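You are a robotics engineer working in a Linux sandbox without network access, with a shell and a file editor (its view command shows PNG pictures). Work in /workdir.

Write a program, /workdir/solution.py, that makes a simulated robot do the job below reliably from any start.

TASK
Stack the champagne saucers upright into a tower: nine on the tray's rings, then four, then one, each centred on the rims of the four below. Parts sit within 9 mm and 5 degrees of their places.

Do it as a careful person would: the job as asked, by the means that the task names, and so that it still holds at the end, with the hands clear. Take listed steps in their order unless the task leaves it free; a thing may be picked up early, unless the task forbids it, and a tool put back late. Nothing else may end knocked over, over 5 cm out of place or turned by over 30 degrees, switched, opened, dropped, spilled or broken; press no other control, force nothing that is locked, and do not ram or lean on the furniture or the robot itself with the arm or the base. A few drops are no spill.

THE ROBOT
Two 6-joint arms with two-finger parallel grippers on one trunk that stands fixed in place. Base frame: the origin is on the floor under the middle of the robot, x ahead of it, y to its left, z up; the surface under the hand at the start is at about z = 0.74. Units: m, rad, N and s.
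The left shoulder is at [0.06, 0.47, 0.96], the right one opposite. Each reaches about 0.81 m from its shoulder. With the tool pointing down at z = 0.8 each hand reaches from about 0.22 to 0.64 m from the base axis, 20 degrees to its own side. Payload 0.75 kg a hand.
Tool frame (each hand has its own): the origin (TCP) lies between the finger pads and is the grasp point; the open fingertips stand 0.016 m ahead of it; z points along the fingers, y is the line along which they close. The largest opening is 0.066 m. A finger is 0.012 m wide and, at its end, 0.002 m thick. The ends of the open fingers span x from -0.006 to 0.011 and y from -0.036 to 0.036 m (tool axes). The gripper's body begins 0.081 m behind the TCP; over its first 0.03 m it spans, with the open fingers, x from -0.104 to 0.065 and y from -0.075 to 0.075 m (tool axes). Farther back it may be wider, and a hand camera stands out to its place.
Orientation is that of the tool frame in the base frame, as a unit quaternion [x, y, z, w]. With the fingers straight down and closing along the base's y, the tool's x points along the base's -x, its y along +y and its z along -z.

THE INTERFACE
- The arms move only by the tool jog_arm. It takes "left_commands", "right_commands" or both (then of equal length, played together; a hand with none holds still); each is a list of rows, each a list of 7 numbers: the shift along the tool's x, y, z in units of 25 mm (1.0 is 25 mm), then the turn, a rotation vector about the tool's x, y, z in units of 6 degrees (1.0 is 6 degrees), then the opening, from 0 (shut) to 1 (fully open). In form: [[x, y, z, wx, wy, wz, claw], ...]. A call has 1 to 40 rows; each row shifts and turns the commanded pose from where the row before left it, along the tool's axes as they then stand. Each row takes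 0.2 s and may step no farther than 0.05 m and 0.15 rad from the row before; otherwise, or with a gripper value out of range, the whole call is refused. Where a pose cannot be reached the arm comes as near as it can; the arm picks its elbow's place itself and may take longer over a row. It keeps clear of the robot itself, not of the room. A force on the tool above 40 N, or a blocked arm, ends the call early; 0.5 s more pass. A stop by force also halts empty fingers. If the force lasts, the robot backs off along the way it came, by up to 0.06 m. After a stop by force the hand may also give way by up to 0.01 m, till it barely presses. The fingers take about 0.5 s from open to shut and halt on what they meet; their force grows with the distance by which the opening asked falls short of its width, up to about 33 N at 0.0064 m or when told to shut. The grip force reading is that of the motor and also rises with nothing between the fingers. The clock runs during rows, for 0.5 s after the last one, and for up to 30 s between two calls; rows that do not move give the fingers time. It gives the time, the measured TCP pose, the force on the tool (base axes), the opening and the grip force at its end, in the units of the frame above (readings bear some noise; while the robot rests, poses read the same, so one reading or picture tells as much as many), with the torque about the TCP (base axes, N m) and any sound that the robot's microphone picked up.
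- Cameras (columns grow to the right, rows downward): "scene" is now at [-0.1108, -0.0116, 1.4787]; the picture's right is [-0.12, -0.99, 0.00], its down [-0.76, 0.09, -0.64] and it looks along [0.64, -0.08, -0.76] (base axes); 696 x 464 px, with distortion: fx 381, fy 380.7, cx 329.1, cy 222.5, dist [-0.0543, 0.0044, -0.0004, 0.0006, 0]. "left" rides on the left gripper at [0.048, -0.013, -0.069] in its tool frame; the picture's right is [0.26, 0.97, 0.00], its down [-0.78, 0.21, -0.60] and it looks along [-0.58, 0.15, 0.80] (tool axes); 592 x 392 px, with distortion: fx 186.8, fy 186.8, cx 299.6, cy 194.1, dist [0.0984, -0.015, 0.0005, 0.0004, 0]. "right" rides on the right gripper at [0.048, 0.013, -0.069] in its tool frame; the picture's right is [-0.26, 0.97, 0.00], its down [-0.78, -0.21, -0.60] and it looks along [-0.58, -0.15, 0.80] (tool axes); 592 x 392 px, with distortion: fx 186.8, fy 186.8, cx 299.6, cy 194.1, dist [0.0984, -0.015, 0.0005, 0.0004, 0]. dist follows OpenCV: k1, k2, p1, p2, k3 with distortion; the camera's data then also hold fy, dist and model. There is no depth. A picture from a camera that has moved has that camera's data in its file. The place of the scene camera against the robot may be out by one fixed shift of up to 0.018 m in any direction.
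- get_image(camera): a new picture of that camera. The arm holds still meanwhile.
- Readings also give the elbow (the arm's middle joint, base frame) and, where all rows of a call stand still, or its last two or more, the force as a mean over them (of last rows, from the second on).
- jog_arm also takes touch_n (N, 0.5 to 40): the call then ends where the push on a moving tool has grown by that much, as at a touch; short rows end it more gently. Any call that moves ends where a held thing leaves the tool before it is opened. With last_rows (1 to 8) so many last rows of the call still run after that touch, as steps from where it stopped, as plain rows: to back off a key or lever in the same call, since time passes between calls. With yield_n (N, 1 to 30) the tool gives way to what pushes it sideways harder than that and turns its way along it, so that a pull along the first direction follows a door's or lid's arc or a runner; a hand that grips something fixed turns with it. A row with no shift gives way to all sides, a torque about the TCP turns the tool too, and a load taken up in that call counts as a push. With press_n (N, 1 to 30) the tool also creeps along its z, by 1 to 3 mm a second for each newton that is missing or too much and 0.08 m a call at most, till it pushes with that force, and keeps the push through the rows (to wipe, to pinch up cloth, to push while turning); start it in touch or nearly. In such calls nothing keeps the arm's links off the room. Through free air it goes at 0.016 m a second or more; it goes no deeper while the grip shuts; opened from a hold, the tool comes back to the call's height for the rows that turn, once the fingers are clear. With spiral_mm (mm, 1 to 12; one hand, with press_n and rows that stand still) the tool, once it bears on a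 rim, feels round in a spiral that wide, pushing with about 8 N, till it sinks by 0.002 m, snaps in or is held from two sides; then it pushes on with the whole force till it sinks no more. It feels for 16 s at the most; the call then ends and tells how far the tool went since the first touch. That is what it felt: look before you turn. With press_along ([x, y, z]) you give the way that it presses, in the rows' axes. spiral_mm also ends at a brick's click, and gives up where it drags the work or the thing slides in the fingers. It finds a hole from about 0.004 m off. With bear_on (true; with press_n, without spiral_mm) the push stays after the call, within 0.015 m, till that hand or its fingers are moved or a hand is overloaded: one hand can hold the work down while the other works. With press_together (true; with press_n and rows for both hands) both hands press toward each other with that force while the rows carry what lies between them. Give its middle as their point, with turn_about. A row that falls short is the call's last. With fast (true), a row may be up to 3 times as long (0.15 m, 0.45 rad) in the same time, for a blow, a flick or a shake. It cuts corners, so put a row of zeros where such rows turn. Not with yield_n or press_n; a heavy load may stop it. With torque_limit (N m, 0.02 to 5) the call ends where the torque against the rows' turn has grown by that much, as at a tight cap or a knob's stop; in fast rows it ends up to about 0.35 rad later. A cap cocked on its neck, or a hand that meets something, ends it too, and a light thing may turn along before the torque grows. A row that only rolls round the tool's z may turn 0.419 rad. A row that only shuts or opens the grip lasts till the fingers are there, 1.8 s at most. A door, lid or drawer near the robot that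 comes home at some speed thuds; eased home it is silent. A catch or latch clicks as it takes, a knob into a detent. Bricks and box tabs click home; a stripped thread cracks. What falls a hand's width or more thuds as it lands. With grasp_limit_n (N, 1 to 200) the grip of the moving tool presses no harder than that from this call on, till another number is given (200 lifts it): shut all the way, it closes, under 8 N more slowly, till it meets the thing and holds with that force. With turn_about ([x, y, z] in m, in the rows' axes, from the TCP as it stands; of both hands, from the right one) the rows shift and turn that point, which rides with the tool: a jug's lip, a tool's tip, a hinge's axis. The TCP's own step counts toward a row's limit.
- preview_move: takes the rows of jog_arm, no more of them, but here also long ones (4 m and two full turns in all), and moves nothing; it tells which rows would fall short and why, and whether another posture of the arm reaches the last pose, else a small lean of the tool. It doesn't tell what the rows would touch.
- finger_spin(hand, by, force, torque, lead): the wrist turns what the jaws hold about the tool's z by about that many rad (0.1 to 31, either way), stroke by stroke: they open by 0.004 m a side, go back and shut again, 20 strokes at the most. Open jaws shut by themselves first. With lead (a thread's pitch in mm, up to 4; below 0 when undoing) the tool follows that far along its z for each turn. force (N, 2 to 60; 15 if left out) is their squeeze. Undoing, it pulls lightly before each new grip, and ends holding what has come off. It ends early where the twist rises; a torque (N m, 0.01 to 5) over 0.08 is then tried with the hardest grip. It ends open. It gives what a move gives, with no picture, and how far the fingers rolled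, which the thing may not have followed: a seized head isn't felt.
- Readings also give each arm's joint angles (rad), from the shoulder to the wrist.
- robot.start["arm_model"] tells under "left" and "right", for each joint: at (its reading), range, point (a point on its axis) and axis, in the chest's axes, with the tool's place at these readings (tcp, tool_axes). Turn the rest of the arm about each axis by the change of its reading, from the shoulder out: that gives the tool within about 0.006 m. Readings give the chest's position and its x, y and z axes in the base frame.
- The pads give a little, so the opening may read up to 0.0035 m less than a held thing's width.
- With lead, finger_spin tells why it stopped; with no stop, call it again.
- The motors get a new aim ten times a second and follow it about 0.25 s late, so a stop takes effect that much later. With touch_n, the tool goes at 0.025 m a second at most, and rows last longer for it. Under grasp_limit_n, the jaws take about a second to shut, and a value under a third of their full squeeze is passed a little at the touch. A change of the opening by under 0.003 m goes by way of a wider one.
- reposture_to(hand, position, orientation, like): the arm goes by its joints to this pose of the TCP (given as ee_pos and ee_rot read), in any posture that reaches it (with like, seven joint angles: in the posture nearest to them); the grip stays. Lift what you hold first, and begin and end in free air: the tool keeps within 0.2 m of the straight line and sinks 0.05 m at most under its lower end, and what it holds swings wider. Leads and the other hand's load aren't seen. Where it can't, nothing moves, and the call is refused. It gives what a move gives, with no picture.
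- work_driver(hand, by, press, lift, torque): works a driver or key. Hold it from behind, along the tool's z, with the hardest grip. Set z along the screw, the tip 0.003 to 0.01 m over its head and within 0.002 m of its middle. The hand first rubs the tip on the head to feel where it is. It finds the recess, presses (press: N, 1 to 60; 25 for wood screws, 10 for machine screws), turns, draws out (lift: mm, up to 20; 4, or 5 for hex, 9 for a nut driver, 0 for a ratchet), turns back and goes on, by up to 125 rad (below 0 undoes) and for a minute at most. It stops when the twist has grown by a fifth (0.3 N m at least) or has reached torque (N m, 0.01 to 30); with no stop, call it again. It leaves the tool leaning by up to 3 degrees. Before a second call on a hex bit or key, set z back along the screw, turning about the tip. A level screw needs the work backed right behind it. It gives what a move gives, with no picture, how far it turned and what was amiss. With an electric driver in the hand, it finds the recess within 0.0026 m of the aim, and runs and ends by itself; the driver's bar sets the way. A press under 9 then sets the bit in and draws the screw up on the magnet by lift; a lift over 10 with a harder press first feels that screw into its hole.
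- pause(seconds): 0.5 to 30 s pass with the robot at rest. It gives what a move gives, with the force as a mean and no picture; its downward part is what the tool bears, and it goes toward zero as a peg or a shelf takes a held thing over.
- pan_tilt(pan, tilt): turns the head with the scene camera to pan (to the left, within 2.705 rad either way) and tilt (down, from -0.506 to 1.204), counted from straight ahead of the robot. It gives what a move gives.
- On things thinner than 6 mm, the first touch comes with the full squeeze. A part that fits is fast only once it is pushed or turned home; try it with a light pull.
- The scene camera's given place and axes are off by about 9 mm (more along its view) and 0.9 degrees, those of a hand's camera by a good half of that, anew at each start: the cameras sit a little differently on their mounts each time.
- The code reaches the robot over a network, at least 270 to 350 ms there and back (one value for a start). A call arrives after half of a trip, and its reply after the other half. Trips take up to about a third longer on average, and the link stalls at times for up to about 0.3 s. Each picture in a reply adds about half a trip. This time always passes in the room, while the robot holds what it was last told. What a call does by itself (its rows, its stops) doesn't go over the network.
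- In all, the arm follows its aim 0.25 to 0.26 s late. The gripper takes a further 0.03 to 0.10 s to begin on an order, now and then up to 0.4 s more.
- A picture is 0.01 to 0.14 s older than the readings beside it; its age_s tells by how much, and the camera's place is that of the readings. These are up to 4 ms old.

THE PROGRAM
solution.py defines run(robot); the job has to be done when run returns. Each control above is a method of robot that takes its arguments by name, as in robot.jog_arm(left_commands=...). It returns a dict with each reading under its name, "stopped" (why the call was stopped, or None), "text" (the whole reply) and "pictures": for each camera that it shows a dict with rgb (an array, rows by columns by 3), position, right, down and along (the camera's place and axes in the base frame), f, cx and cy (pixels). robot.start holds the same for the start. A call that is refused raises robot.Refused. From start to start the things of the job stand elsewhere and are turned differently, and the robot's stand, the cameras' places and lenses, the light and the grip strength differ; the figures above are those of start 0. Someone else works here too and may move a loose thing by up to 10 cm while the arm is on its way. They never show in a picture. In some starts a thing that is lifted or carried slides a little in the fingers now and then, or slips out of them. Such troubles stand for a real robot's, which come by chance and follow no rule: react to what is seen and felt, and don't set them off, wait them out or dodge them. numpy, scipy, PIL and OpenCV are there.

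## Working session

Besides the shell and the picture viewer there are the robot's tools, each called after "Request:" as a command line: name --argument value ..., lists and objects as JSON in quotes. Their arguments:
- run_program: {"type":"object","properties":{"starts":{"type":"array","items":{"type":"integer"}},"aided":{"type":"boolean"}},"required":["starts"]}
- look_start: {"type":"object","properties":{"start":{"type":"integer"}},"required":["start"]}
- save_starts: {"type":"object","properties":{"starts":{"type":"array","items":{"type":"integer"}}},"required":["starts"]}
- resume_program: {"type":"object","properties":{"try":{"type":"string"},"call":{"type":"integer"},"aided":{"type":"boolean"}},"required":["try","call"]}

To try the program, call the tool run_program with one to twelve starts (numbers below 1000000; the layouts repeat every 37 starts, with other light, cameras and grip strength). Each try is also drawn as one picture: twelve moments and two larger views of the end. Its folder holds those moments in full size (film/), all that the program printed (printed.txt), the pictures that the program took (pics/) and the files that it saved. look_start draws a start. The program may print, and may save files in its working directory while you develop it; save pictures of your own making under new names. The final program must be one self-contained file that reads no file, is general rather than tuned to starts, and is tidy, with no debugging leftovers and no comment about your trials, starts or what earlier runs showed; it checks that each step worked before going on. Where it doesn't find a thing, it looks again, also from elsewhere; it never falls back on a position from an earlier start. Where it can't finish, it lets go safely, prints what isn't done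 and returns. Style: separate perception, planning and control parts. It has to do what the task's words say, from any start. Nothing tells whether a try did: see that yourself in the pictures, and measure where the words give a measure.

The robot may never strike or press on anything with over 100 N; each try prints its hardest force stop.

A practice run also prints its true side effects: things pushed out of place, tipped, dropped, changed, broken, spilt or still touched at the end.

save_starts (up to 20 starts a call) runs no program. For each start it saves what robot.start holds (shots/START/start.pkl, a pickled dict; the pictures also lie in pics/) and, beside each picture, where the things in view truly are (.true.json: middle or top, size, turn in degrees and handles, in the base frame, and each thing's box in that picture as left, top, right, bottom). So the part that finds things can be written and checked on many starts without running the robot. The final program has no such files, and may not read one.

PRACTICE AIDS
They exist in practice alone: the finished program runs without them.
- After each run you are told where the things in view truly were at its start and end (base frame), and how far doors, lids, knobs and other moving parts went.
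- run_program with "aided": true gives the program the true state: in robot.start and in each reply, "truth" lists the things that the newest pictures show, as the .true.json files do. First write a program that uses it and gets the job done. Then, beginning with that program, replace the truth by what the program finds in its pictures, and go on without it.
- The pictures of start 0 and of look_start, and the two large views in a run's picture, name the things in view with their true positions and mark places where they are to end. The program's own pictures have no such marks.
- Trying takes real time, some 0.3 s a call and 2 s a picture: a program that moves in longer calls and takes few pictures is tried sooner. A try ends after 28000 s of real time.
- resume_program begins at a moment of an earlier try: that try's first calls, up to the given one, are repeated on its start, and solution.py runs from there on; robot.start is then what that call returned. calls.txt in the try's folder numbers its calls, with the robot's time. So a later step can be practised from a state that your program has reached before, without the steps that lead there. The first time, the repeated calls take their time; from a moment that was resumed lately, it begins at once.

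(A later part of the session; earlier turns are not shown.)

View /workdir/tmp/m0.png

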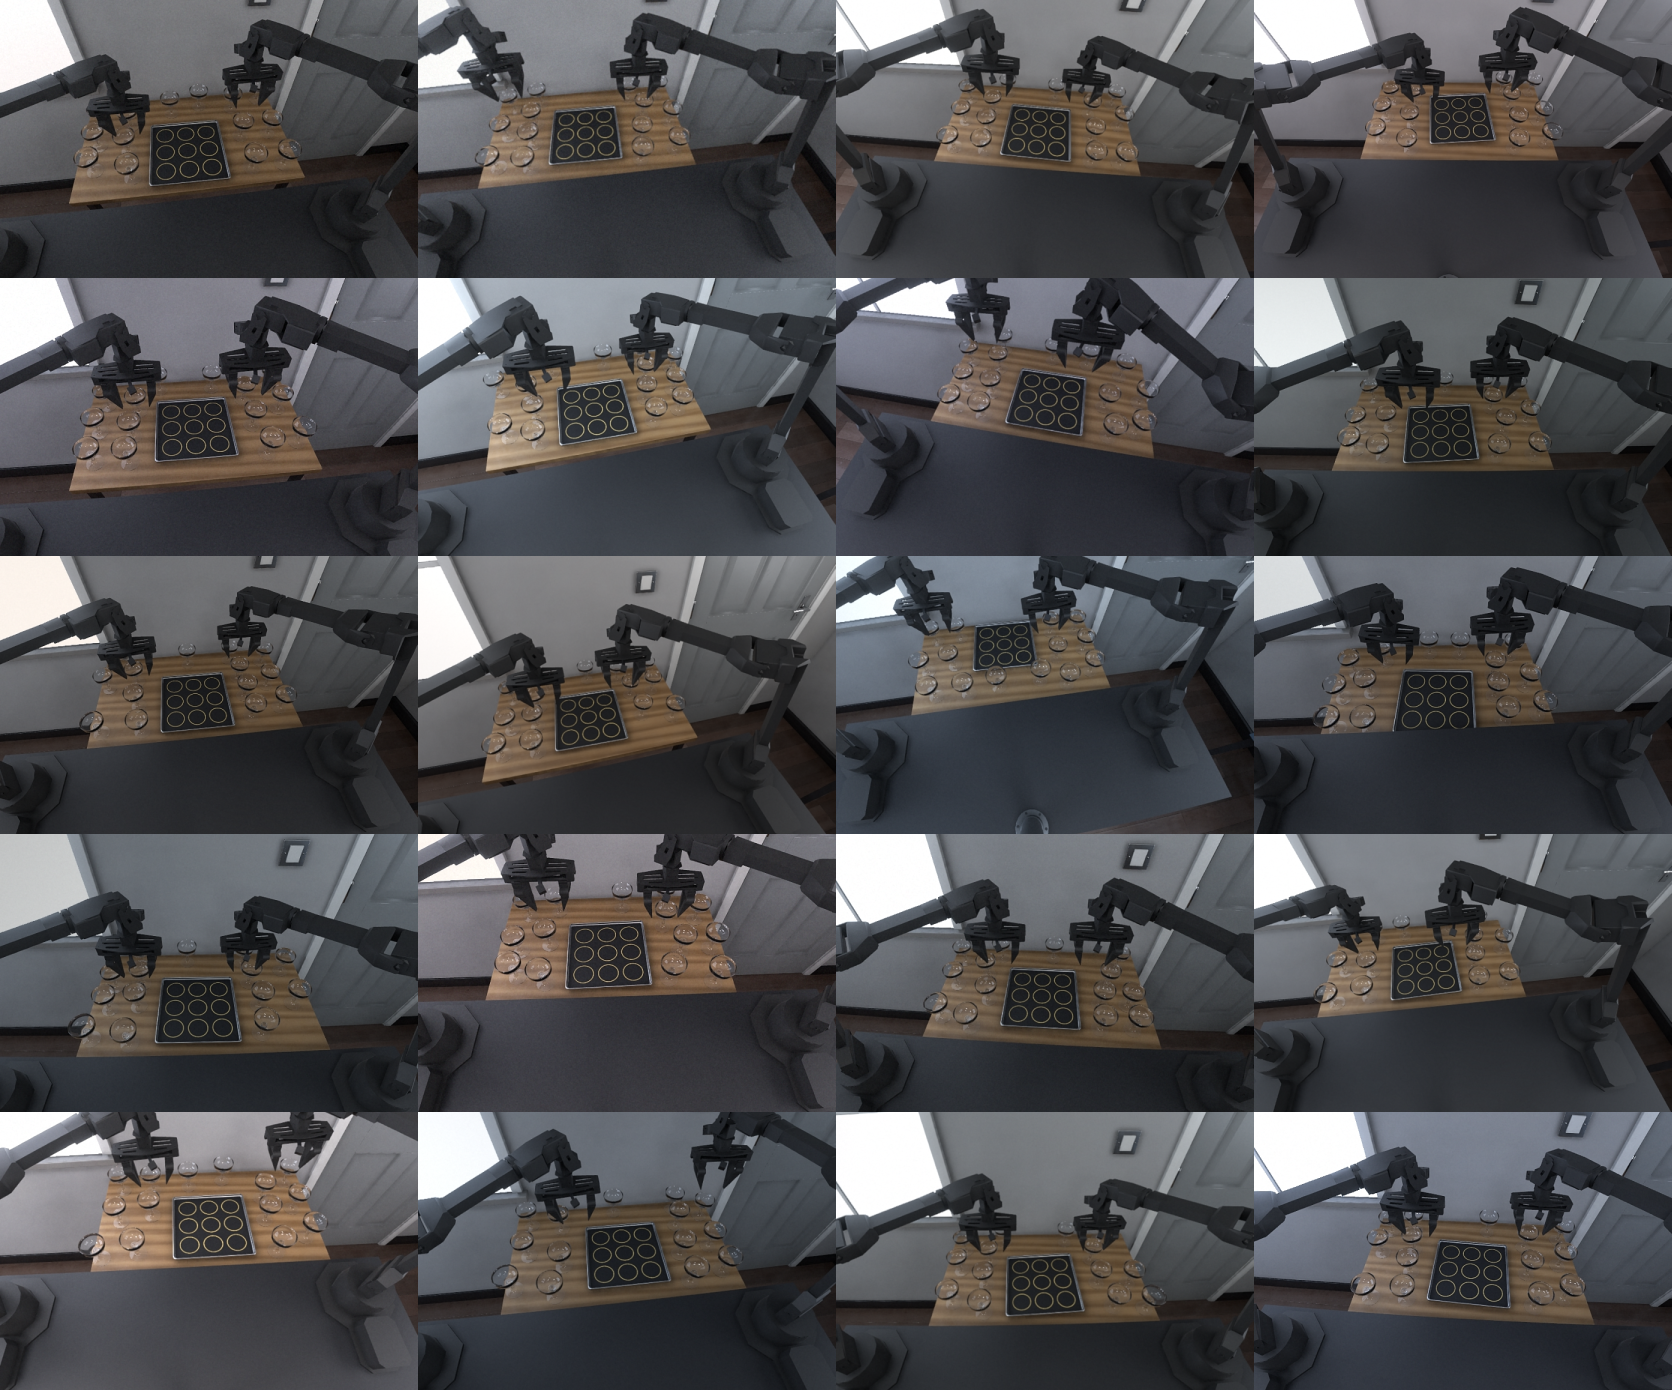

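View /workdir/tmp/lay.png

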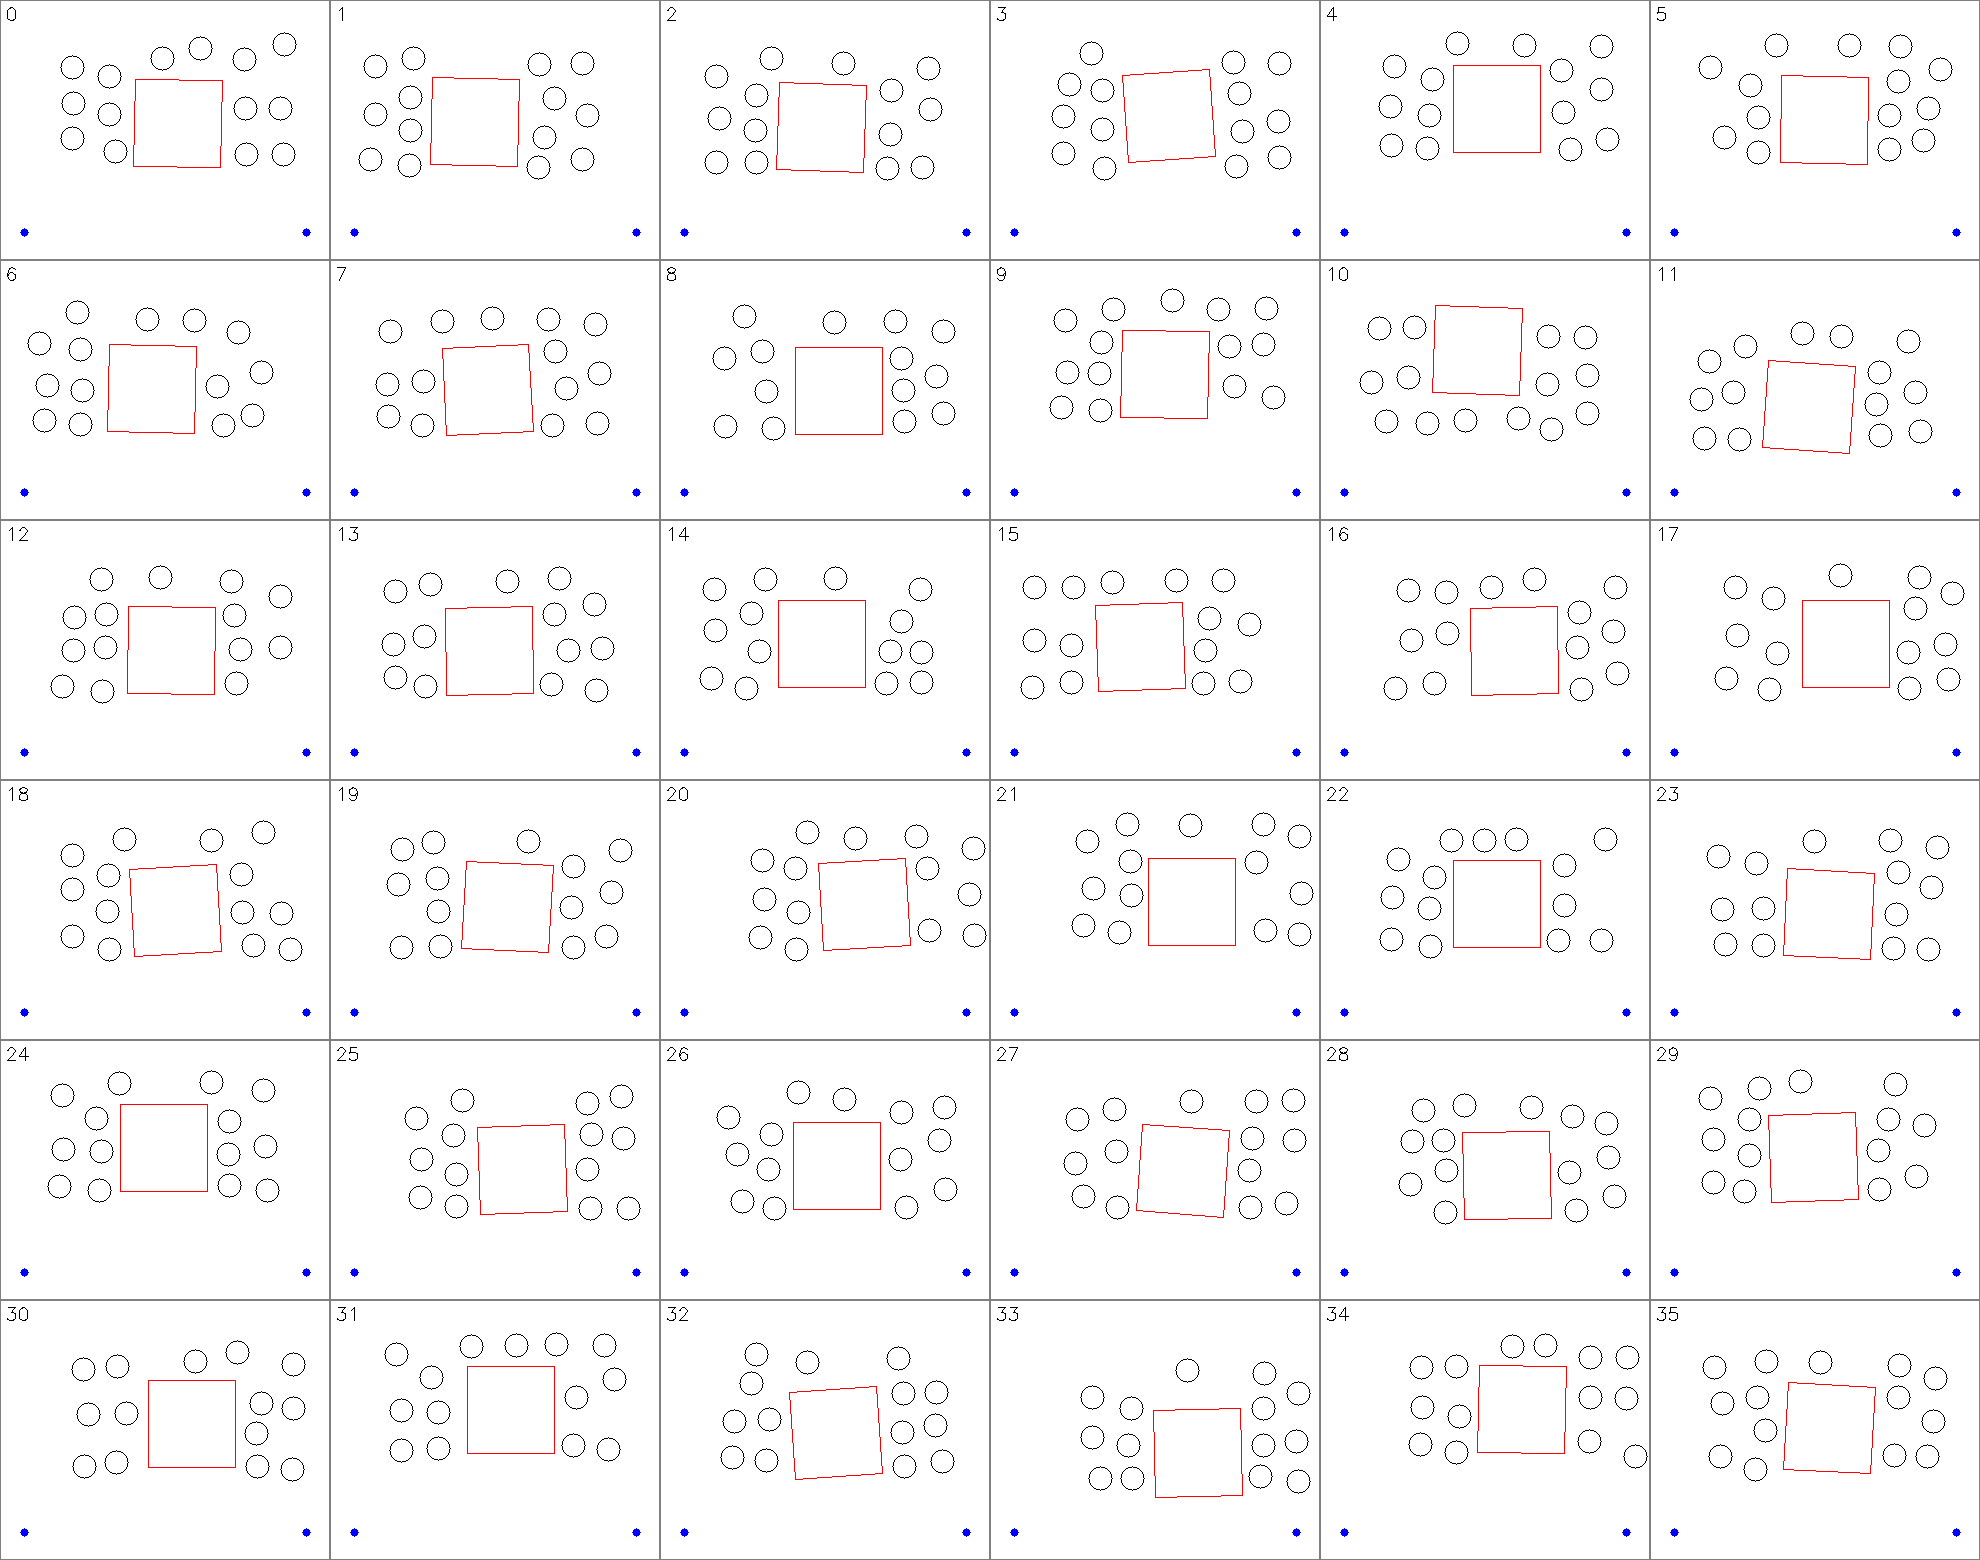

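```bash
cd /workdir; mkdir -p dev; cat > dev/common.py <<'EOF'
import cv2, json, pickle, numpy as np
def truth(s):
    T={}
    for c in ['scene','left','right']:
        for t in json.load(open(f'/workdir/shots/{s}/pics/000_{c}.true.json'))['things']:
            T[(t['name'],tuple(t['centre']))]=t
    g=[t for t in T.values() if 'saucer' in t['name']]
    tr=[t for t in T.values() if 'tray' in t['name']][0]
    return np.array([t['centre'][:2] for t in g]),np.array(tr['centre'][:2]),np.radians(tr['yaw'])
def start(s): return pickle.load(open(f'/workdir/shots/{s}/start.pkl','rb'))
EOF
cat > dev/a1.py <<'EOF'
from common import *
np.set_printoptions(precision=3,suppress=True,linewidth=200)
S=np.array([[.06,.47],[.06,-.47]])
for s in range(37):
    P,c,a=truth(s)
    d=np.linalg.norm(P[:,None]-S[None],axis=2)
    far=c+[.085,0]
    print(s,np.sort(d.min(1))[[0,-5,-4,-3,-2,-1]],'nleft',(d[:,0]<d[:,1]).sum(),'tray',np.linalg.norm(c-S,axis=1),'far',np.linalg.norm(far-S,axis=1))
def proj(p,X):
    R=np.array([p['right'],p['down'],p['along']]);Y=(X-p['position'])@R.T
    x,y=Y[...,0]/Y[...,2],Y[...,1]/Y[...,2];r2=x*x+y*y;k1,k2,p1,p2,k3=p['dist']
    k=1+k1*r2+k2*r2*r2
    return np.stack([p['f']*(x*k+2*p1*x*y+p2*(r2+2*x*x))+p['cx'],p['fy']*(y*k+p1*(r2+2*y*y)+2*p2*x*y)+p['cy']],-1)
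res=[]
for s in range(37):
    p=start(s)['pictures']['scene'];P,c,a=truth(s)
    g=np.arange(-170,171)*0.001
    X=np.stack(np.broadcast_arrays(c[0]-g[:,None],c[1]-g[None],0.744),-1)
    uv=proj(p,X).astype(np.float32)
    im=cv2.remap(p['rgb'],uv[...,0],uv[...,1],cv2.INTER_CUBIC).astype(float)
    y=im[...,0]-im[...,2]
    best=[]
    for r in np.arange(30,40,.5):
        k=np.exp(-(np.hypot(*np.mgrid[-45:46,-45:46])-r)**2/2);k/=k.sum()
        k2=np.exp(-(np.hypot(*np.mgrid[-45:46,-45:46])-r+6)**2/2);k2/=k2.sum()
        m=cv2.filter2D(y,-1,k-k2);best.append((m.max(),r,m))
    _,r,m=max(best,key=lambda b:b[0]);m=m.copy();pts=[]
    for i in range(9):
        j=np.unravel_index(m.argmax(),m.shape);pts.append(j);cv2.circle(m,(int(j[1]),int(j[0])),60,0,-1)
    pts=np.array(pts,float);D=np.linalg.norm(pts[:,None]-pts[None],axis=2)
    print(s,r,D[(D>1)&(D<100)].mean().round(1),pts.mean(0)-170,p['f'],p['position'],start(s)['head pan, tilt'],p['rgb'].shape,start(s)['pictures']['left']['f'])
EOF
cd dev; python3 a1.py
```

```text
0 [0.269 0.592 0.612 0.628 0.705 0.74 ] nleft 7 tray [0.627 0.559] far [0.68  0.617]
1 [0.247 0.522 0.556 0.588 0.611 0.644] nleft 7 tray [0.544 0.65 ] far [0.605 0.701]
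2 [0.257 0.531 0.534 0.56  0.65  0.696] nleft 7 tray [0.575 0.594] far [0.63  0.648]
3 [0.254 0.526 0.558 0.565 0.603 0.65 ] nleft 7 tray [0.645 0.574] far [0.699 0.634]
4 [0.313 0.578 0.589 0.623 0.707 0.735] nleft 7 tray [0.654 0.594] far [0.711 0.656]
5 [0.323 0.552 0.562 0.644 0.708 0.718] nleft 6 tray [0.625 0.577] far [0.679 0.635]
6 [0.248 0.512 0.576 0.623 0.681 0.706] nleft 8 tray [0.548 0.618] far [0.605 0.67 ]
7 [0.262 0.548 0.576 0.642 0.646 0.74 ] nleft 7 tray [0.561 0.6  ] far [0.616 0.652]
8 [0.26  0.538 0.54  0.614 0.619 0.713] nleft 6 tray [0.617 0.54 ] far [0.667 0.597]
9 [0.323 0.596 0.62  0.662 0.694 0.76 ] nleft 7 tray [0.638 0.586] far [0.694 0.646]
10 [0.273 0.471 0.532 0.558 0.579 0.598] nleft 7 tray [0.649 0.683] far [0.714 0.745]
11 [0.205 0.473 0.525 0.542 0.644 0.68 ] nleft 7 tray [0.532 0.565] far [0.582 0.612]
12 [0.252 0.524 0.535 0.62  0.63  0.738] nleft 8 tray [0.597 0.561] far [0.649 0.616]
13 [0.245 0.533 0.553 0.613 0.634 0.711] nleft 6 tray [0.562 0.593] far [0.617 0.645]
14 [0.263 0.514 0.552 0.563 0.635 0.724] nleft 7 tray [0.584 0.6  ] far [0.64  0.655]
15 [0.223 0.554 0.585 0.622 0.653 0.698] nleft 7 tray [0.547 0.626] far [0.605 0.677]
16 [0.257 0.551 0.582 0.634 0.65  0.708] nleft 6 tray [0.66  0.501] far [0.707 0.562]
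17 [0.243 0.528 0.585 0.596 0.611 0.704] nleft 6 tray [0.677 0.513] far [0.726 0.575]
18 [0.217 0.536 0.546 0.617 0.652 0.666] nleft 7 tray [0.608 0.551] far [0.659 0.607]
19 [0.267 0.529 0.54  0.566 0.624 0.672] nleft 7 tray [0.619 0.554] far [0.671 0.611]
20 [0.257 0.569 0.604 0.609 0.687 0.727] nleft 7 tray [0.7   0.493] far [0.747 0.558]
21 [0.258 0.62  0.633 0.635 0.713 0.732] nleft 7 tray [0.697 0.504] far [0.745 0.569]
22 [0.252 0.54  0.58  0.675 0.681 0.74 ] nleft 8 tray [0.624 0.561] far [0.677 0.619]
23 [0.229 0.54  0.551 0.565 0.611 0.735] nleft 7 tray [0.611 0.534] far [0.66 0.59]
24 [0.301 0.566 0.604 0.62  0.704 0.706] nleft 7 tray [0.623 0.629] far [0.682 0.688]
25 [0.214 0.553 0.563 0.586 0.586 0.677] nleft 7 tray [0.658 0.51 ] far [0.706 0.571]
26 [0.283 0.543 0.555 0.573 0.704 0.71 ] nleft 7 tray [0.621 0.558] far [0.673 0.616]
27 [0.231 0.55  0.571 0.582 0.636 0.667] nleft 6 tray [0.657 0.506] far [0.704 0.567]
28 [0.254 0.549 0.55  0.599 0.633 0.687] nleft 7 tray [0.631 0.511] far [0.679 0.569]
29 [0.327 0.567 0.59  0.657 0.675 0.76 ] nleft 8 tray [0.603 0.609] far [0.66  0.666]
30 [0.215 0.559 0.578 0.634 0.642 0.68 ] nleft 6 tray [0.666 0.523] far [0.715 0.585]
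31 [0.29  0.608 0.63  0.679 0.731 0.738] nleft 7 tray [0.663 0.581] far [0.718 0.644]
32 [0.249 0.508 0.544 0.622 0.638 0.7  ] nleft 7 tray [0.605 0.545] far [0.656 0.6  ]
33 [0.17  0.478 0.518 0.537 0.569 0.648] nleft 6 tray [0.667 0.42 ] far [0.705 0.478]
34 [0.254 0.593 0.606 0.667 0.676 0.724] nleft 6 tray [0.721 0.535] far [0.772 0.602]
35 [0.269 0.527 0.567 0.586 0.647 0.723] nleft 7 tray [0.624 0.545] far [0.675 0.602]
36 [0.292 0.579 0.625 0.692 0.701 0.76 ] nleft 7 tray [0.632 0.585] far [0.688 0.644]
0 33.5 86.0 [-2. -8.] 381.0 [-0.111 -0.012  1.479] [-0.12, 0.871] (464, 696, 3) 186.8
1 34.0 89.7 [-25.111  -0.889] 337.7 [-0.115 -0.01   1.474] [-0.106, 0.925] (464, 696, 3) 186.8
2 33.5 88.9 [-27.111  -6.778] 326.8 [-0.116  0.006  1.472] [0.063, 0.939] (464, 696, 3) 186.8
3 33.0 87.4 [-9.889 -3.   ] 314.6 [-0.12  -0.     1.468] [-0.002, 0.988] (464, 696, 3) 186.8
4 33.5 86.4 [3.889 9.778] 402.2 [-0.109 -0.009  1.481] [-0.096, 0.845] (464, 696, 3) 186.8
5 32.5 84.5 [ 1.444 12.333] 376.9 [-0.117 -0.018  1.472] [-0.202, 0.939] (464, 696, 3) 186.8
6 34.0 88.4 [-13.667  -2.667] 357.3 [-0.121  0.015  1.468] [0.175, 0.991] (464, 696, 3) 186.8
7 33.5 86.3 [ -3.444 -13.667] 347.8 [-0.11  -0.002  1.479] [-0.017, 0.869] (464, 696, 3) 186.8
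8 34.5 88.9 [-16.333  13.778] 336.1 [-0.113 -0.011  1.476] [-0.117, 0.897] (464, 696, 3) 186.8
9 33.5 87.7 [-19.     -9.222] 342.2 [-0.107 -0.022  1.487] [-0.218, 0.789] (464, 696, 3) 186.8
10 32.5 86.1 [-2.    -5.778] 321.1 [-0.128 -0.012  1.461] [-0.155, 1.07] (464, 696, 3) 186.8
11 33.5 86.7 [ -6.333 -11.667] 371.3 [-0.117 -0.004  1.471] [-0.051, 0.958] (464, 696, 3) 186.8
12 34.0 87.9 [-5.667 -8.111] 385.4 [-0.105 -0.002  1.486] [-0.023, 0.799] (464, 696, 3) 186.8
13 33.5 86.0 [-4. 12.] 404.7 [-0.121 -0.003  1.466] [-0.038, 1.007] (464, 696, 3) 186.8
14 33.0 85.4 [-6.667  1.889] 375.5 [-0.107  0.006  1.484] [0.063, 0.822] (464, 696, 3) 186.8
15 33.5 87.8 [-14.     -9.333] 329.3 [-0.116 -0.009  1.472] [-0.103, 0.941] (464, 696, 3) 186.8
16 33.5 87.0 [-14.222 -22.889] 385.1 [-0.123 -0.003  1.465] [-0.038, 1.023] (464, 696, 3) 186.8
17 34.0 87.4 [-5.111  6.667] 389.4 [-0.113 -0.011  1.476] [-0.12, 0.901] (464, 696, 3) 186.8
18 33.0 86.1 [ 3.333 11.333] 354.8 [-0.105 -0.002  1.485] [-0.021, 0.806] (464, 696, 3) 186.8
19 34.0 86.4 [16.889 -7.333] 376.7 [-0.11   0.006  1.48 ] [0.066, 0.864] (464, 696, 3) 186.8
20 33.0 87.3 [-26.    -12.333] 340.4 [-0.122 -0.006  1.465] [-0.066, 1.018] (464, 696, 3) 186.8
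21 34.0 87.5 [ 9.111 -9.444] 371.9 [-0.103 -0.011  1.489] [-0.103, 0.766] (464, 696, 3) 186.8
22 34.0 88.0 [ 5.667 13.556] 365.0 [-0.111 -0.016  1.479] [-0.164, 0.866] (464, 696, 3) 186.8
23 34.0 88.3 [-9.222  5.333] 351.6 [-0.121 -0.024  1.47 ] [-0.272, 0.969] (464, 696, 3) 186.8
24 33.5 87.0 [-1.889  0.444] 361.8 [-0.126  0.014  1.463] [0.166, 1.042] (464, 696, 3) 186.8
25 33.5 86.8 [-11.778   3.222] 384.8 [-0.115 -0.012  1.474] [-0.127, 0.92] (464, 696, 3) 186.8
26 33.5 88.8 [-21.222 -11.222] 336.9 [-0.118 -0.018  1.471] [-0.195, 0.948] (464, 696, 3) 186.8
27 34.0 88.9 [-15.556  15.667] 346.1 [-0.111 -0.009  1.479] [-0.096, 0.873] (464, 696, 3) 186.8
28 33.5 86.5 [-7.889  1.889] 374.1 [-0.108 -0.018  1.484] [-0.182, 0.815] (464, 696, 3) 186.8
29 33.0 86.0 [-4.556 16.   ] 340.1 [-0.104  0.003  1.486] [0.03, 0.792] (464, 696, 3) 186.8
30 32.5 85.7 [ -8.778 -22.444] 320.9 [-0.129 -0.018  1.461] [-0.23, 1.068] (464, 696, 3) 186.8
31 33.0 85.9 [ 1.667 -4.   ] 344.1 [-0.103 -0.005  1.489] [-0.045, 0.766] (464, 696, 3) 186.8
32 33.5 85.8 [ 6.    -4.667] 398.1 [-0.113 -0.018  1.478] [-0.185, 0.883] (464, 696, 3) 186.8
33 34.0 88.3 [-11.667  10.667] 355.1 [-0.12  -0.034  1.474] [-0.377, 0.92] (464, 696, 3) 186.8
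34 33.5 87.6 [0.444 2.667] 324.9 [-0.127 -0.033  1.467] [-0.396, 0.995] (464, 696, 3) 186.8
35 33.0 86.1 [-25.    -15.889] 326.3 [-0.113 -0.014  1.476] [-0.152, 0.897] (464, 696, 3) 186.8
36 34.5 89.6 [-31.556 -10.111] 369.7 [-0.106 -0.006  1.485] [-0.058, 0.81] (464, 696, 3) 186.8
```

```bash
cd /workdir; cat > dev/base.py <<'EOF'
import pickle, time
import numpy as np, cv2
from scipy.spatial.transform import Rotation as Rot
np.set_printoptions(precision=4,suppress=True,linewidth=200)
def tool(head,alpha,beta=0.0):
    R0=np.array([[-1.,0,0],[0,1,0],[0,0,-1]])
    return Rot.from_euler('z',head,degrees=True).as_matrix()@Rot.from_euler('y',-alpha,degrees=True).as_matrix()@R0@Rot.from_euler('x',beta,degrees=True).as_matrix()
class Rig:
    def __init__(s,robot):
        s.r=robot;s.last=robot.start;s.log=[('start',robot.start)]
        s.cmd={h:s.pose(h) for h in('left','right')};s.claw={'left':1.,'right':1.}
    def pose(s,h):
        return np.array(s.last[h+'_ee_pos']),Rot.from_quat(s.last[h+'_ee_rot']).as_matrix()
    def rows(s,h,p,R,claw,step=.03,turn=.12,n=None):
        p0,R0=s.cmd[h];rv=Rot.from_matrix(R0.T@R).as_rotvec()
        n=n or int(max(1,np.ceil(np.linalg.norm(p-p0)/step),np.ceil(np.linalg.norm(rv)/turn)))
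        out=[]
        for i in range(n):
            Ri=R0@Rot.from_rotvec(rv*i/n).as_matrix()
            out.append([*map(float,Ri.T@(p-p0)/n/.025),*map(float,np.degrees(rv/n)/6),float(claw)])
        s.cmd[h]=(p.copy(),R.copy());return out
    def move(s,h,p=None,R=None,claw=None,step=.03,wait=0,tag='',n=None,**kw):
        p=s.cmd[h][0] if p is None else np.array(p,float);R=s.cmd[h][1] if R is None else R
        if claw is not None:s.claw[h]=claw
        rows=s.rows(h,p,R,s.claw[h],step,n=n)+[[0,0,0,0,0,0,s.claw[h]]]*wait
        t=time.time()
        s.last=s.r.jog_arm(**{h+'_commands':rows},**kw)
        s.log.append((tag,s.last,h,p,R))
        q,Q=s.pose(h)
        print(tag,h,'t',s.last['time_s'],'rows',len(rows),'real %.1f'%(time.time()-t),'cmd',p,'err',(q-p)*1e3,np.degrees(Rot.from_matrix(Q@R.T).as_rotvec()).round(1),'F',s.last[h+'_contact_force'],'w',s.last[h+'_width'],s.last[h+'_grasp_force'],s.last['stopped'],list(s.last.get('pictures',{})))
        return s.last
    def pic(s,c,tag=''):
        t=time.time();d=s.r.get_image(camera=c);s.log.append((tag,d,c))
        print('pic',tag,c,'real %.1f'%(time.time()-t));return d
    def save(s): pickle.dump(s.log,open('log.pkl','wb'))
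EOF
cat dev/base.py > solution.py; cat >> solution.py <<'EOF'
def run(robot):
    g=Rig(robot)
    try:
        d=g.move('left',[.33,.124,1.05],tool(0,0),tag='up');print(d['text']);print(d.keys())
        d=g.pic('left');print(d['text']);print(d.keys());print(d.get('truth'))
        g.move('left',[.30,.05,1.05],tool(-45,0),tag='a')
        g.move('right',[.30,-.16,1.10],tool(90,45),tag='b')
        g.pic('right','see left');g.pic('scene')
        g.move('left',[.30,.05,1.05],tool(0,0),tag='a');g.pic('right','see left')
        g.move('left',[.30,.05,1.05],tool(-90,0),tag='a');g.pic('right','see left')
        g.move('left',[.30,.05,1.05],tool(0,0),claw=0,wait=3,tag='a');g.pic('right','see left');g.pic('left','shut')
        g.move('left',[.30,.30,1.15],tool(-45,0),claw=1,tag='a')
        g.move('right',[.45,-.1,1.0],tool(40,55),tag='b')
        g.move('right',[.57,-.05,.90],tool(40,55),tag='b');g.pic('right','glass')
        g.move('right',[.57,-.05,.845],tool(40,55),tag='b');g.pic('right','glass');g.pic('scene')
        g.move('right',[.585,-.035,.83],tool(40,55),tag='b');g.pic('right','glass')
        g.move('right',[.57,-.05,.95],tool(40,55),tag='b')
        g.move('right',[.45,-.1,.95],tool(40,0),tag='b');g.pic('right','tray')
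        for dx in [1,1,1,1,1,1,-1,-1,-1,-1,-1,-1,-1,-1]:
            g.move('right',g.cmd['right'][0]+[dx*.001,0,0],tag='sx')
        for dx in [1,1,1,1,1,1,-1,-1,-1,-1,-1,-1,-1,-1]:
            g.move('right',g.cmd['right'][0]+[0,0,dx*.002],tag='sz')
        print(robot.preview_move(right_commands=g.rows('right',np.array([.69,0,.83]),tool(35,30),1,n=1))['text'])
        print(robot.pan_tilt(pan=0,tilt=.8)['text'])
    finally:
        g.save()
EOF
```

```text
(no output)
```

Request:
run_program --starts '[0]' --aided true

```text
start 0: the program ran to its end; ended at 69 s after 55 calls; force stops 0; side effects: none; picture: runs/004_start0/film.png
truly, at the start (base frame, m): tower tray middle [0.421, -0.043, 0.747], turned -91.0 degrees; champagne saucer middle [0.328, 0.165, 0.79], turned -87.0 degrees; champagne saucer middle [0.451, 0.186, 0.79], turned -80.0 degrees; champagne saucer middle [0.579, 0.185, 0.79], turned -113.0 degrees; champagne saucer middle [0.638, 0.008, 0.79], turned 102.0 degrees; champagne saucer middle [0.371, 0.307, 0.79], turned -60.0 degrees; champagne saucer middle [0.487, 0.305, 0.79], turned -98.0 degrees; champagne saucer middle [0.61, 0.309, 0.79], turned 85.0 degrees; champagne saucer middle [0.318, -0.273, 0.79], turned -87.0 degrees; champagne saucer middle [0.471, -0.268, 0.79], turned -101.0 degrees; champagne saucer middle [0.636, -0.264, 0.79], turned -98.0 degrees; champagne saucer middle [0.671, -0.119, 0.79], turned 131.0 degrees; champagne saucer middle [0.318, -0.395, 0.79], turned -86.0 degrees; champagne saucer middle [0.473, -0.386, 0.79], turned -94.0 degrees; champagne saucer middle [0.684, -0.397, 0.79], turned -92.0 degrees; light switch rocker middle [0.734, -0.35, 1.193], turned to 7.0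 degrees (shut -7.0, open 7.0)
truly, at the end (base frame, m): tower tray middle [0.421, -0.043, 0.747], turned -91.0 degrees; champagne saucer middle [0.328, 0.165, 0.79], turned -87.0 degrees; champagne saucer middle [0.451, 0.186, 0.79], turned -80.0 degrees; champagne saucer middle [0.579, 0.185, 0.79], turned -113.0 degrees; champagne saucer middle [0.638, 0.008, 0.79], turned 102.0 degrees; champagne saucer middle [0.371, 0.307, 0.79], turned -60.0 degrees; champagne saucer middle [0.487, 0.305, 0.79], turned -98.0 degrees; champagne saucer middle [0.61, 0.309, 0.79], turned 85.0 degrees; champagne saucer middle [0.318, -0.273, 0.79], turned -87.0 degrees; champagne saucer middle [0.471, -0.268, 0.79], turned -101.0 degrees; champagne saucer middle [0.636, -0.264, 0.79], turned -98.0 degrees; champagne saucer middle [0.671, -0.119, 0.79], turned 131.0 degrees; champagne saucer middle [0.318, -0.395, 0.79], turned -86.0 degrees; champagne saucer middle [0.473, -0.386, 0.79], turned -94.0 degrees; champagne saucer middle [0.684, -0.397, 0.79], turned -92.0 degrees
truly, parts that move: light switch rocker turns from -7 (shut) to 7 (open) degrees: 7 at the start, 7 to 7 on the way, 7 at the end
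8 -0.1    0.956] err [  1.6  -2.7 -12.2] [-1.1  0.9  0.2] F [4.6, 3.1, -0.7] w 0.066 0.1 None []
sz right t 56.7 rows 1 real 1.1 cmd [ 0.448 -0.1    0.958] err [  0.7  -3.5 -13.8] [-1.3  1.2  0.2] F [1.2, 1.4, -2.2] w 0.066 0.0 None []
sz right t 57.8 rows 1 real 0.9 cmd [ 0.448 -0.1    0.96 ] err [  0.7  -3.4 -12.3] [-1.3  1.1  0.2] F [-0.2, -0.6, -1.8] w 0.066 0.1 None []
sz right t 58.8 rows 1 real 1.0 cmd [ 0.448 -0.1    0.962] err [  0.6  -3.5 -13. ] [-1.3  1.2  0.2] F [-1.5, -0.1, -2.5] w 0.066 0.1 None []
sz right t 59.9 rows 1 real 1.6 cmd [ 0.448 -0.1    0.96 ] err [  0.9  -3.1 -10.6] [-1.2  1.2  0.2] F [0.5, -0.4, -2.9] w 0.066 0.1 None []
sz right t 60.9 rows 1 real 0.9 cmd [ 0.448 -0.1    0.958] err [ 2.4 -1.9 -8.9] [-0.7  0.7  0.2] F [7.3, 6.2, 1.7] w 0.066 0.1 None []
sz right t 61.9 rows 1 real 1.1 cmd [ 0.448 -0.1    0.956] err [ 2.6 -1.6 -7. ] [-0.7  0.6  0.2] F [5.6, 4.6, 0.9] w 0.066 0.1 None []
sz right t 63.0 rows 1 real 1.0 cmd [ 0.448 -0.1    0.954] err [ 2.2 -1.8 -7.6] [-0.7  0.7  0.2] F [7.2, 5.7, 0.6] w 0.066 0.1 None []
sz right t 64.0 rows 1 real 0.9 cmd [ 0.448 -0.1    0.952] err [ 2.5 -1.5 -5.6] [-0.6  0.5  0.2] F [4.0, 4.1, 0.9] w 0.066 0.1 None []
sz right t 65.0 rows 1 real 1.7 cmd [ 0.448 -0.1    0.95 ] err [ 2.8 -0.8 -5.4] [-0.5  0.4  0.2] F [4.9, 5.2, 0.7] w 0.066 0.1 None []
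sz right t 66.1 rows 1 real 1.1 cmd [ 0.448 -0.1    0.948] err [ 3.3 -0.3 -3.6] [-0.3  0.2  0.2] F [3.6, 3.6, 1.8] w 0.066 0.0 None []
sz right t 67.2 rows 1 real 1.1 cmd [ 0.448 -0.1    0.946] err [ 2.5 -1.3 -5.2] [-0.6  0.5  0.2] F [5.0, 5.0, 0.9] w 0.066 0.0 None []
right hand would fall short: row 1 (row 1: the arm is stretched; short by 0.184 m and 0.332 rad; no clear posture reaches the last pose from here)
time_s: 69.0
left_ee_pos: [0.2988, 0.3002, 1.149]
left_ee_rot: [0.381, 0.925, -0.003, -0.001]
left_contact_force: [-0.6, -1.0, -0.4]
left_moment: [0.02, -0.02, 0.0]
left_width: 0.066
left_grasp_force: 0.0
left_joint angles: [0.613, -0.182, 0.0, 1.473, 0.007, 1.85, -0.168]
left_elbow: [0.064, 0.4671, 1.2658]
right_ee_pos: [0.4503, -0.1013, 0.9408]
right_ee_rot: [-0.344, 0.939, -0.003, -0.006]
right_contact_force: [4.7, 5.0, 0.5]
right_moment: [-0.07, 0.02, 0.03]
right_width: 0.066
right_grasp_force: 0.0
right_joint angles: [0.757, 0.705, 0.0, 0.897, -0.002, 1.553, 0.054]
right_elbow: [0.2339, -0.3051, 1.1499]
chest position: [0.0001, 0.0, 0.9601]
chest axes: [[1.0, 0.0, 0.0], [0.0, 1.0, 0.0], [0.0, 0.0, 1.0]]
head pan, tilt: [-0.002, 0.799]
```

```bash
cd /workdir/runs/004_start0; ls . pics film; cut -c1-260 printed.txt | grep -v "^left_\|^right_\|^chest" | head -70; cat calls.txt | head -5
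```

```text
.:
calls.txt
film
film.png
log.pkl
pics
printed.txt
solution.py

film:
00_0s.png
01_8s.png
02_9s.png
03_20s.png
04_26s.png
05_31s.png
06_37s.png
07_43s.png
08_48s.png
09_59s.png
10_64s.png
11_69s.png

pics:
000_left.json
000_left.png
000_right.json
000_right.png
000_scene.json
000_scene.png
002_left.json
002_left.png
006_right.json
006_right.png
007_scene.json
007_scene.png
009_right.json
009_right.png
012_right.json
012_right.png
014_right.json
014_right.png
016_left.json
016_left.png
021_right.json
021_right.png
023_right.json
023_right.png
024_scene.json
024_scene.png
026_right.json
026_right.png
030_right.json
030_right.png
up left t 1.1 rows 2 real 1.3 cmd [0.33  0.124 1.05 ] err [ -1.2   2.  -10. ] [ 1.   0.8 -0.2] F [-1.1, -0.2, -1.7] w 0.066 0.0 None []
time_s: 1.1
left joints allow a turn about the tool's z of: [3.84, -2.094]
head pan, tilt: [-0.12, 0.871]
dict_keys(['stopped', 'text', 'time_s', 'left_ee_pos', 'left_ee_rot', 'left_contact_force', 'left_moment', 'left_width', 'left_grasp_force', 'left_joint angles', 'left_elbow', 'right_ee_pos', 'right_ee_rot', 'right_contact_force', 'right_moment', 'right_width'
pic  left real 1.6
taken
dict_keys(['stopped', 'text', 'taken', 'truth', 'pictures'])
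[{'name': 'tower tray', 'centre': [0.421, -0.043, 0.747], 'size': [0.29, 0.29, 0.014], 'yaw': -91.0, 'tilt': 0, 'foot_top_z': [0.74, 0.754]}, {'name': 'champagne saucer', 'centre': [0.328, 0.165, 0.79], 'size': [0.082, 0.08, 0.1], 'yaw': -87.0, 'tilt': 0, 'foo
a left t 3.9 rows 7 real 2.1 cmd [0.3  0.05 1.05] err [1.  2.7 1.5] [-0.1 -0.1  0.7] F [-2.8, 5.7, -2.0] w 0.066 0.0 None []
b right t 7.8 rows 15 real 3.6 cmd [ 0.3  -0.16  1.1 ] err [-0.2  1.   0.4] [-0.2 -0.4 -0. ] F [2.6, 3.5, 2.0] w 0.066 0.1 None []
pic see left right real 2.7
pic  scene real 1.5
a left t 11.0 rows 7 real 2.3 cmd [0.3  0.05 1.05] err [1.4 1.  1.2] [-0.3 -0.2 -0.2] F [0.9, -2.2, 2.3] w 0.066 0.2 None []
pic see left right real 1.3
a left t 15.2 rows 14 real 3.4 cmd [0.3  0.05 1.05] err [0.4 1.1 2.2] [ 0.  -0.3  0.6] F [-1.7, 6.3, -3.3] w 0.066 0.1 None []
pic see left right real 1.8
a left t 19.9 rows 17 real 3.5 cmd [0.3  0.05 1.05] err [ 0.8 -0.5  0.9] [-0.2 -0.2 -0.5] F [0.7, -1.0, 1.2] w 0.0 23.3 None []
pic see left right real 1.4
pic shut left real 1.6
a left t 23.6 rows 9 real 2.5 cmd [0.3  0.3  1.15] err [ 0.1 -2.5 -1.6] [-0.4  0.2  0.3] F [1.8, -1.9, 2.0] w 0.066 0.1 None []
b right t 26.1 rows 8 real 2.3 cmd [ 0.45 -0.1   1.  ] err [ 0.2 -7.9 -3.7] [-0.4  0.7 -0.2] F [-2.0, -4.3, 0.0] w 0.066 0.1 None []
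b right t 28.1 rows 6 real 3.0 cmd [ 0.57 -0.05  0.9 ] err [-3.8  0.4 -1.9] [-0.4  0.6  0.4] F [-4.4, -3.5, -0.6] w 0.066 0.1 None []
pic glass right real 1.6
b right t 30.3 rows 2 real 1.8 cmd [ 0.57  -0.05   0.845] err [-0.1  1.1  2.8] [-0.5  0.3  0.3] F [-3.2, -1.6, 1.9] w 0.066 0.0 None []
pic glass right real 1.3
pic  scene real 1.5
b right t 32.5 rows 1 real 1.3 cmd [ 0.585 -0.035  0.83 ] err [-0.9  0.3  0.4] [-0.2  0.5  0.6] F [-4.8, -1.9, 2.3] w 0.066 0.1 None []
pic glass right real 1.3
b right t 35.0 rows 5 real 2.1 cmd [ 0.57 -0.05  0.95] err [ -0.4   3.3 -16.2] [-1.   1.   0.6] F [3.0, 2.1, -2.0] w 0.066 0.1 None []
b right t 37.4 rows 8 real 2.5 cmd [ 0.45 -0.1   0.95] err [ 0.2 -3.   1.9] [-0.2 -0.1  0.1] F [-4.7, -6.2, -1.4] w 0.066 0.0 None []
pic tray right real 2.0
sx right t 38.9 rows 1 real 1.0 cmd [ 0.451 -0.1    0.95 ] err [-0.9 -2.9  1.4] [-0.4  0.2  0.1] F [-5.6, -5.7, -0.8] w 0.066 0.1 None []
sx right t 40.0 rows 1 real 0.9 cmd [ 0.452 -0.1    0.95 ] err [-1.  -1.9  1.8] [-0.3  0.1  0.1] F [-5.3, -6.1, -2.5] w 0.066 0.1 None []
sx right t 41.0 rows 1 real 0.9 cmd [ 0.453 -0.1    0.95 ] err [-0.7 -0.6  1.1] [-0.4  0.2  0.1] F [-5.6, -6.7, -1.6] w 0.066 0.0 None []
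sx right t 42.1 rows 1 real 0.9 cmd [ 0.454 -0.1    0.95 ] err [-1.4 -0.4  1.4] [-0.3  0.2  0.1] F [-5.8, -5.5, -1.4] w 0.066 0.0 None []
sx right t 43.2 rows 1 real 1.2 cmd [ 0.455 -0.1    0.95 ] err [-1.7  0.2  1. ] [-0.3  0.1  0.1] F [-7.1, -5.5, -1.7] w 0.066 0.0 None []
sx right t 44.2 rows 1 real 1.9 cmd [ 0.456 -0.1    0.95 ] err [-1.2  1.3  0.4] [-0.3  0.1  0.2] F [-6.4, -6.3, -1.6] w 0.066 0.0 None []
sx right t 45.3 rows 1 real 1.3 cmd [ 0.455 -0.1    0.95 ] err [0.5 2.  0.5] [-0.1 -0.   0.2] F [1.2, 0.6, 1.2] w 0.066 0.1 None []
sx right t 46.3 rows 1 real 0.8 cmd [ 0.454 -0.1    0.95 ] err [1.5 2.  0.4] [-0.1 -0.   0.2] F [1.9, 1.0, 1.2] w 0.066 0.0 None []
sx right t 47.4 rows 1 real 1.1 cmd [ 0.453 -0.1    0.95 ] err [ 1.6  1.4 -2.9] [-0.3  0.2  0.2] F [5.6, 4.3, 0.7] w 0.066 0.1 None []
sx right t 48.4 rows 1 real 1.1 cmd [ 0.452 -0.1    0.95 ] err [ 2.3  0.8 -4.4] [-0.5  0.4  0.2] F [4.8, 5.2, 0.5] w 0.066 0.1 None []
sx right t 49.5 rows 1 real 1.8 cmd [ 0.451 -0.1    0.95 ] err [ 2.5  0.2 -8.4] [-0.7  0.6  0.2] F [6.0, 6.4, 1.0] w 0.066 0.0 None []
sx right t 50.5 rows 1 real 1.0 cmd [ 0.45 -0.1   0.95] err [ 3.5  0.3 -8.8] [-0.7  0.6  0.2] F [6.9, 5.8, 1.1] w 0.066 0.1 None []
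sx right t 51.5 rows 1 real 1.0 cmd [ 0.449 -0.1    0.95 ] err [  3.5  -0.7 -10.5] [-0.9  0.7  0.2] F [7.6, 6.8, 1.7] w 0.066 0.1 None []
sx right t 52.5 rows 1 real 1.0 cmd [ 0.448 -0.1    0.95 ] err [  4.3  -0.7 -10.4] [-0.9  0.7  0.2] F [7.0, 7.4, 1.2] w 0.066 0.0 None []
sz right t 53.5 rows 1 real 1.0 cmd [ 0.448 -0.1    0.952] err [  3.5  -1.2 -11. ] [-0.9  0.7  0.2] F [5.7, 6.1, 0.4] w 0.066 0.1 None []
sz right t 54.6 rows 1 real 1.9 cmd [ 0.448 -0.1    0.954] err [  2.5  -2.1 -12.3] [-1.1  0.9  0.2] F [5.1, 2.8, -0.4] w 0.066 0.1 None []
sz right t 55.7 rows 1 real 1.0 cmd [ 0.448 -0.1    0.956] err [  1.6  -2.7 -12.2] [-1.1  0.9  0.2] F [4.6, 3.1, -0.7] w 0.066 0.1 None []
sz right t 56.7 rows 1 real 1.1 cmd [ 0.448 -0.1    0.958] err [  0.7  -3.5 -13.8] [-1.3  1.2  0.2] F [1.2, 1.4, -2.2] w 0.066 0.0 None []
sz right t 57.8 rows 1 real 0.9 cmd [ 0.448 -0.1    0.96 ] err [  0.7  -3.4 -12.3] [-1.3  1.1  0.2] F [-0.2, -0.6, -1.8] w 0.066 0.1 None []
sz right t 58.8 rows 1 real 1.0 cmd [ 0.448 -0.1    0.962] err [  0.6  -3.5 -13. ] [-1.3  1.2  0.2] F [-1.5, -0.1, -2.5] w 0.066 0.1 None []
sz right t 59.9 rows 1 real 1.6 cmd [ 0.448 -0.1    0.96 ] err [  0.9  -3.1 -10.6] [-1.2  1.2  0.2] F [0.5, -0.4, -2.9] w 0.066 0.1 None []
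sz right t 60.9 rows 1 real 0.9 cmd [ 0.448 -0.1    0.958] err [ 2.4 -1.9 -8.9] [-0.7  0.7  0.2] F [7.3, 6.2, 1.7] w 0.066 0.1 None []
sz right t 61.9 rows 1 real 1.1 cmd [ 0.448 -0.1    0.956] err [ 2.6 -1.6 -7. ] [-0.7  0.6  0.2] F [5.6, 4.6, 0.9] w 0.066 0.1 None []
sz right t 63.0 rows 1 real 1.0 cmd [ 0.448 -0.1    0.954] err [ 2.2 -1.8 -7.6] [-0.7  0.7  0.2] F [7.2, 5.7, 0.6] w 0.066 0.1 None []
sz right t 64.0 rows 1 real 0.9 cmd [ 0.448 -0.1    0.952] err [ 2.5 -1.5 -5.6] [-0.6  0.5  0.2] F [4.0, 4.1, 0.9] w 0.066 0.1 None []
sz right t 65.0 rows 1 real 1.7 cmd [ 0.448 -0.1    0.95 ] err [ 2.8 -0.8 -5.4] [-0.5  0.4  0.2] F [4.9, 5.2, 0.7] w 0.066 0.1 None []
sz right t 66.1 rows 1 real 1.1 cmd [ 0.448 -0.1    0.948] err [ 3.3 -0.3 -3.6] [-0.3  0.2  0.2] F [3.6, 3.6, 1.8] w 0.066 0.0 None []
sz right t 67.2 rows 1 real 1.1 cmd [ 0.448 -0.1    0.946] err [ 2.5 -1.3 -5.2] [-0.6  0.5  0.2] F [5.0, 5.0, 0.9] w 0.066 0.0 None []
right hand would fall short: row 1 (row 1: the arm is stretched; short by 0.184 m and 0.332 rad; no clear posture reaches the last pose from here)
time_s: 69.0
head pan, tilt: [-0.002, 0.799]
1 1.1 s jog_arm
2 1.4 s get_image
3 3.9 s jog_arm
4 7.8 s jog_arm
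5 8.1 s get_image
```

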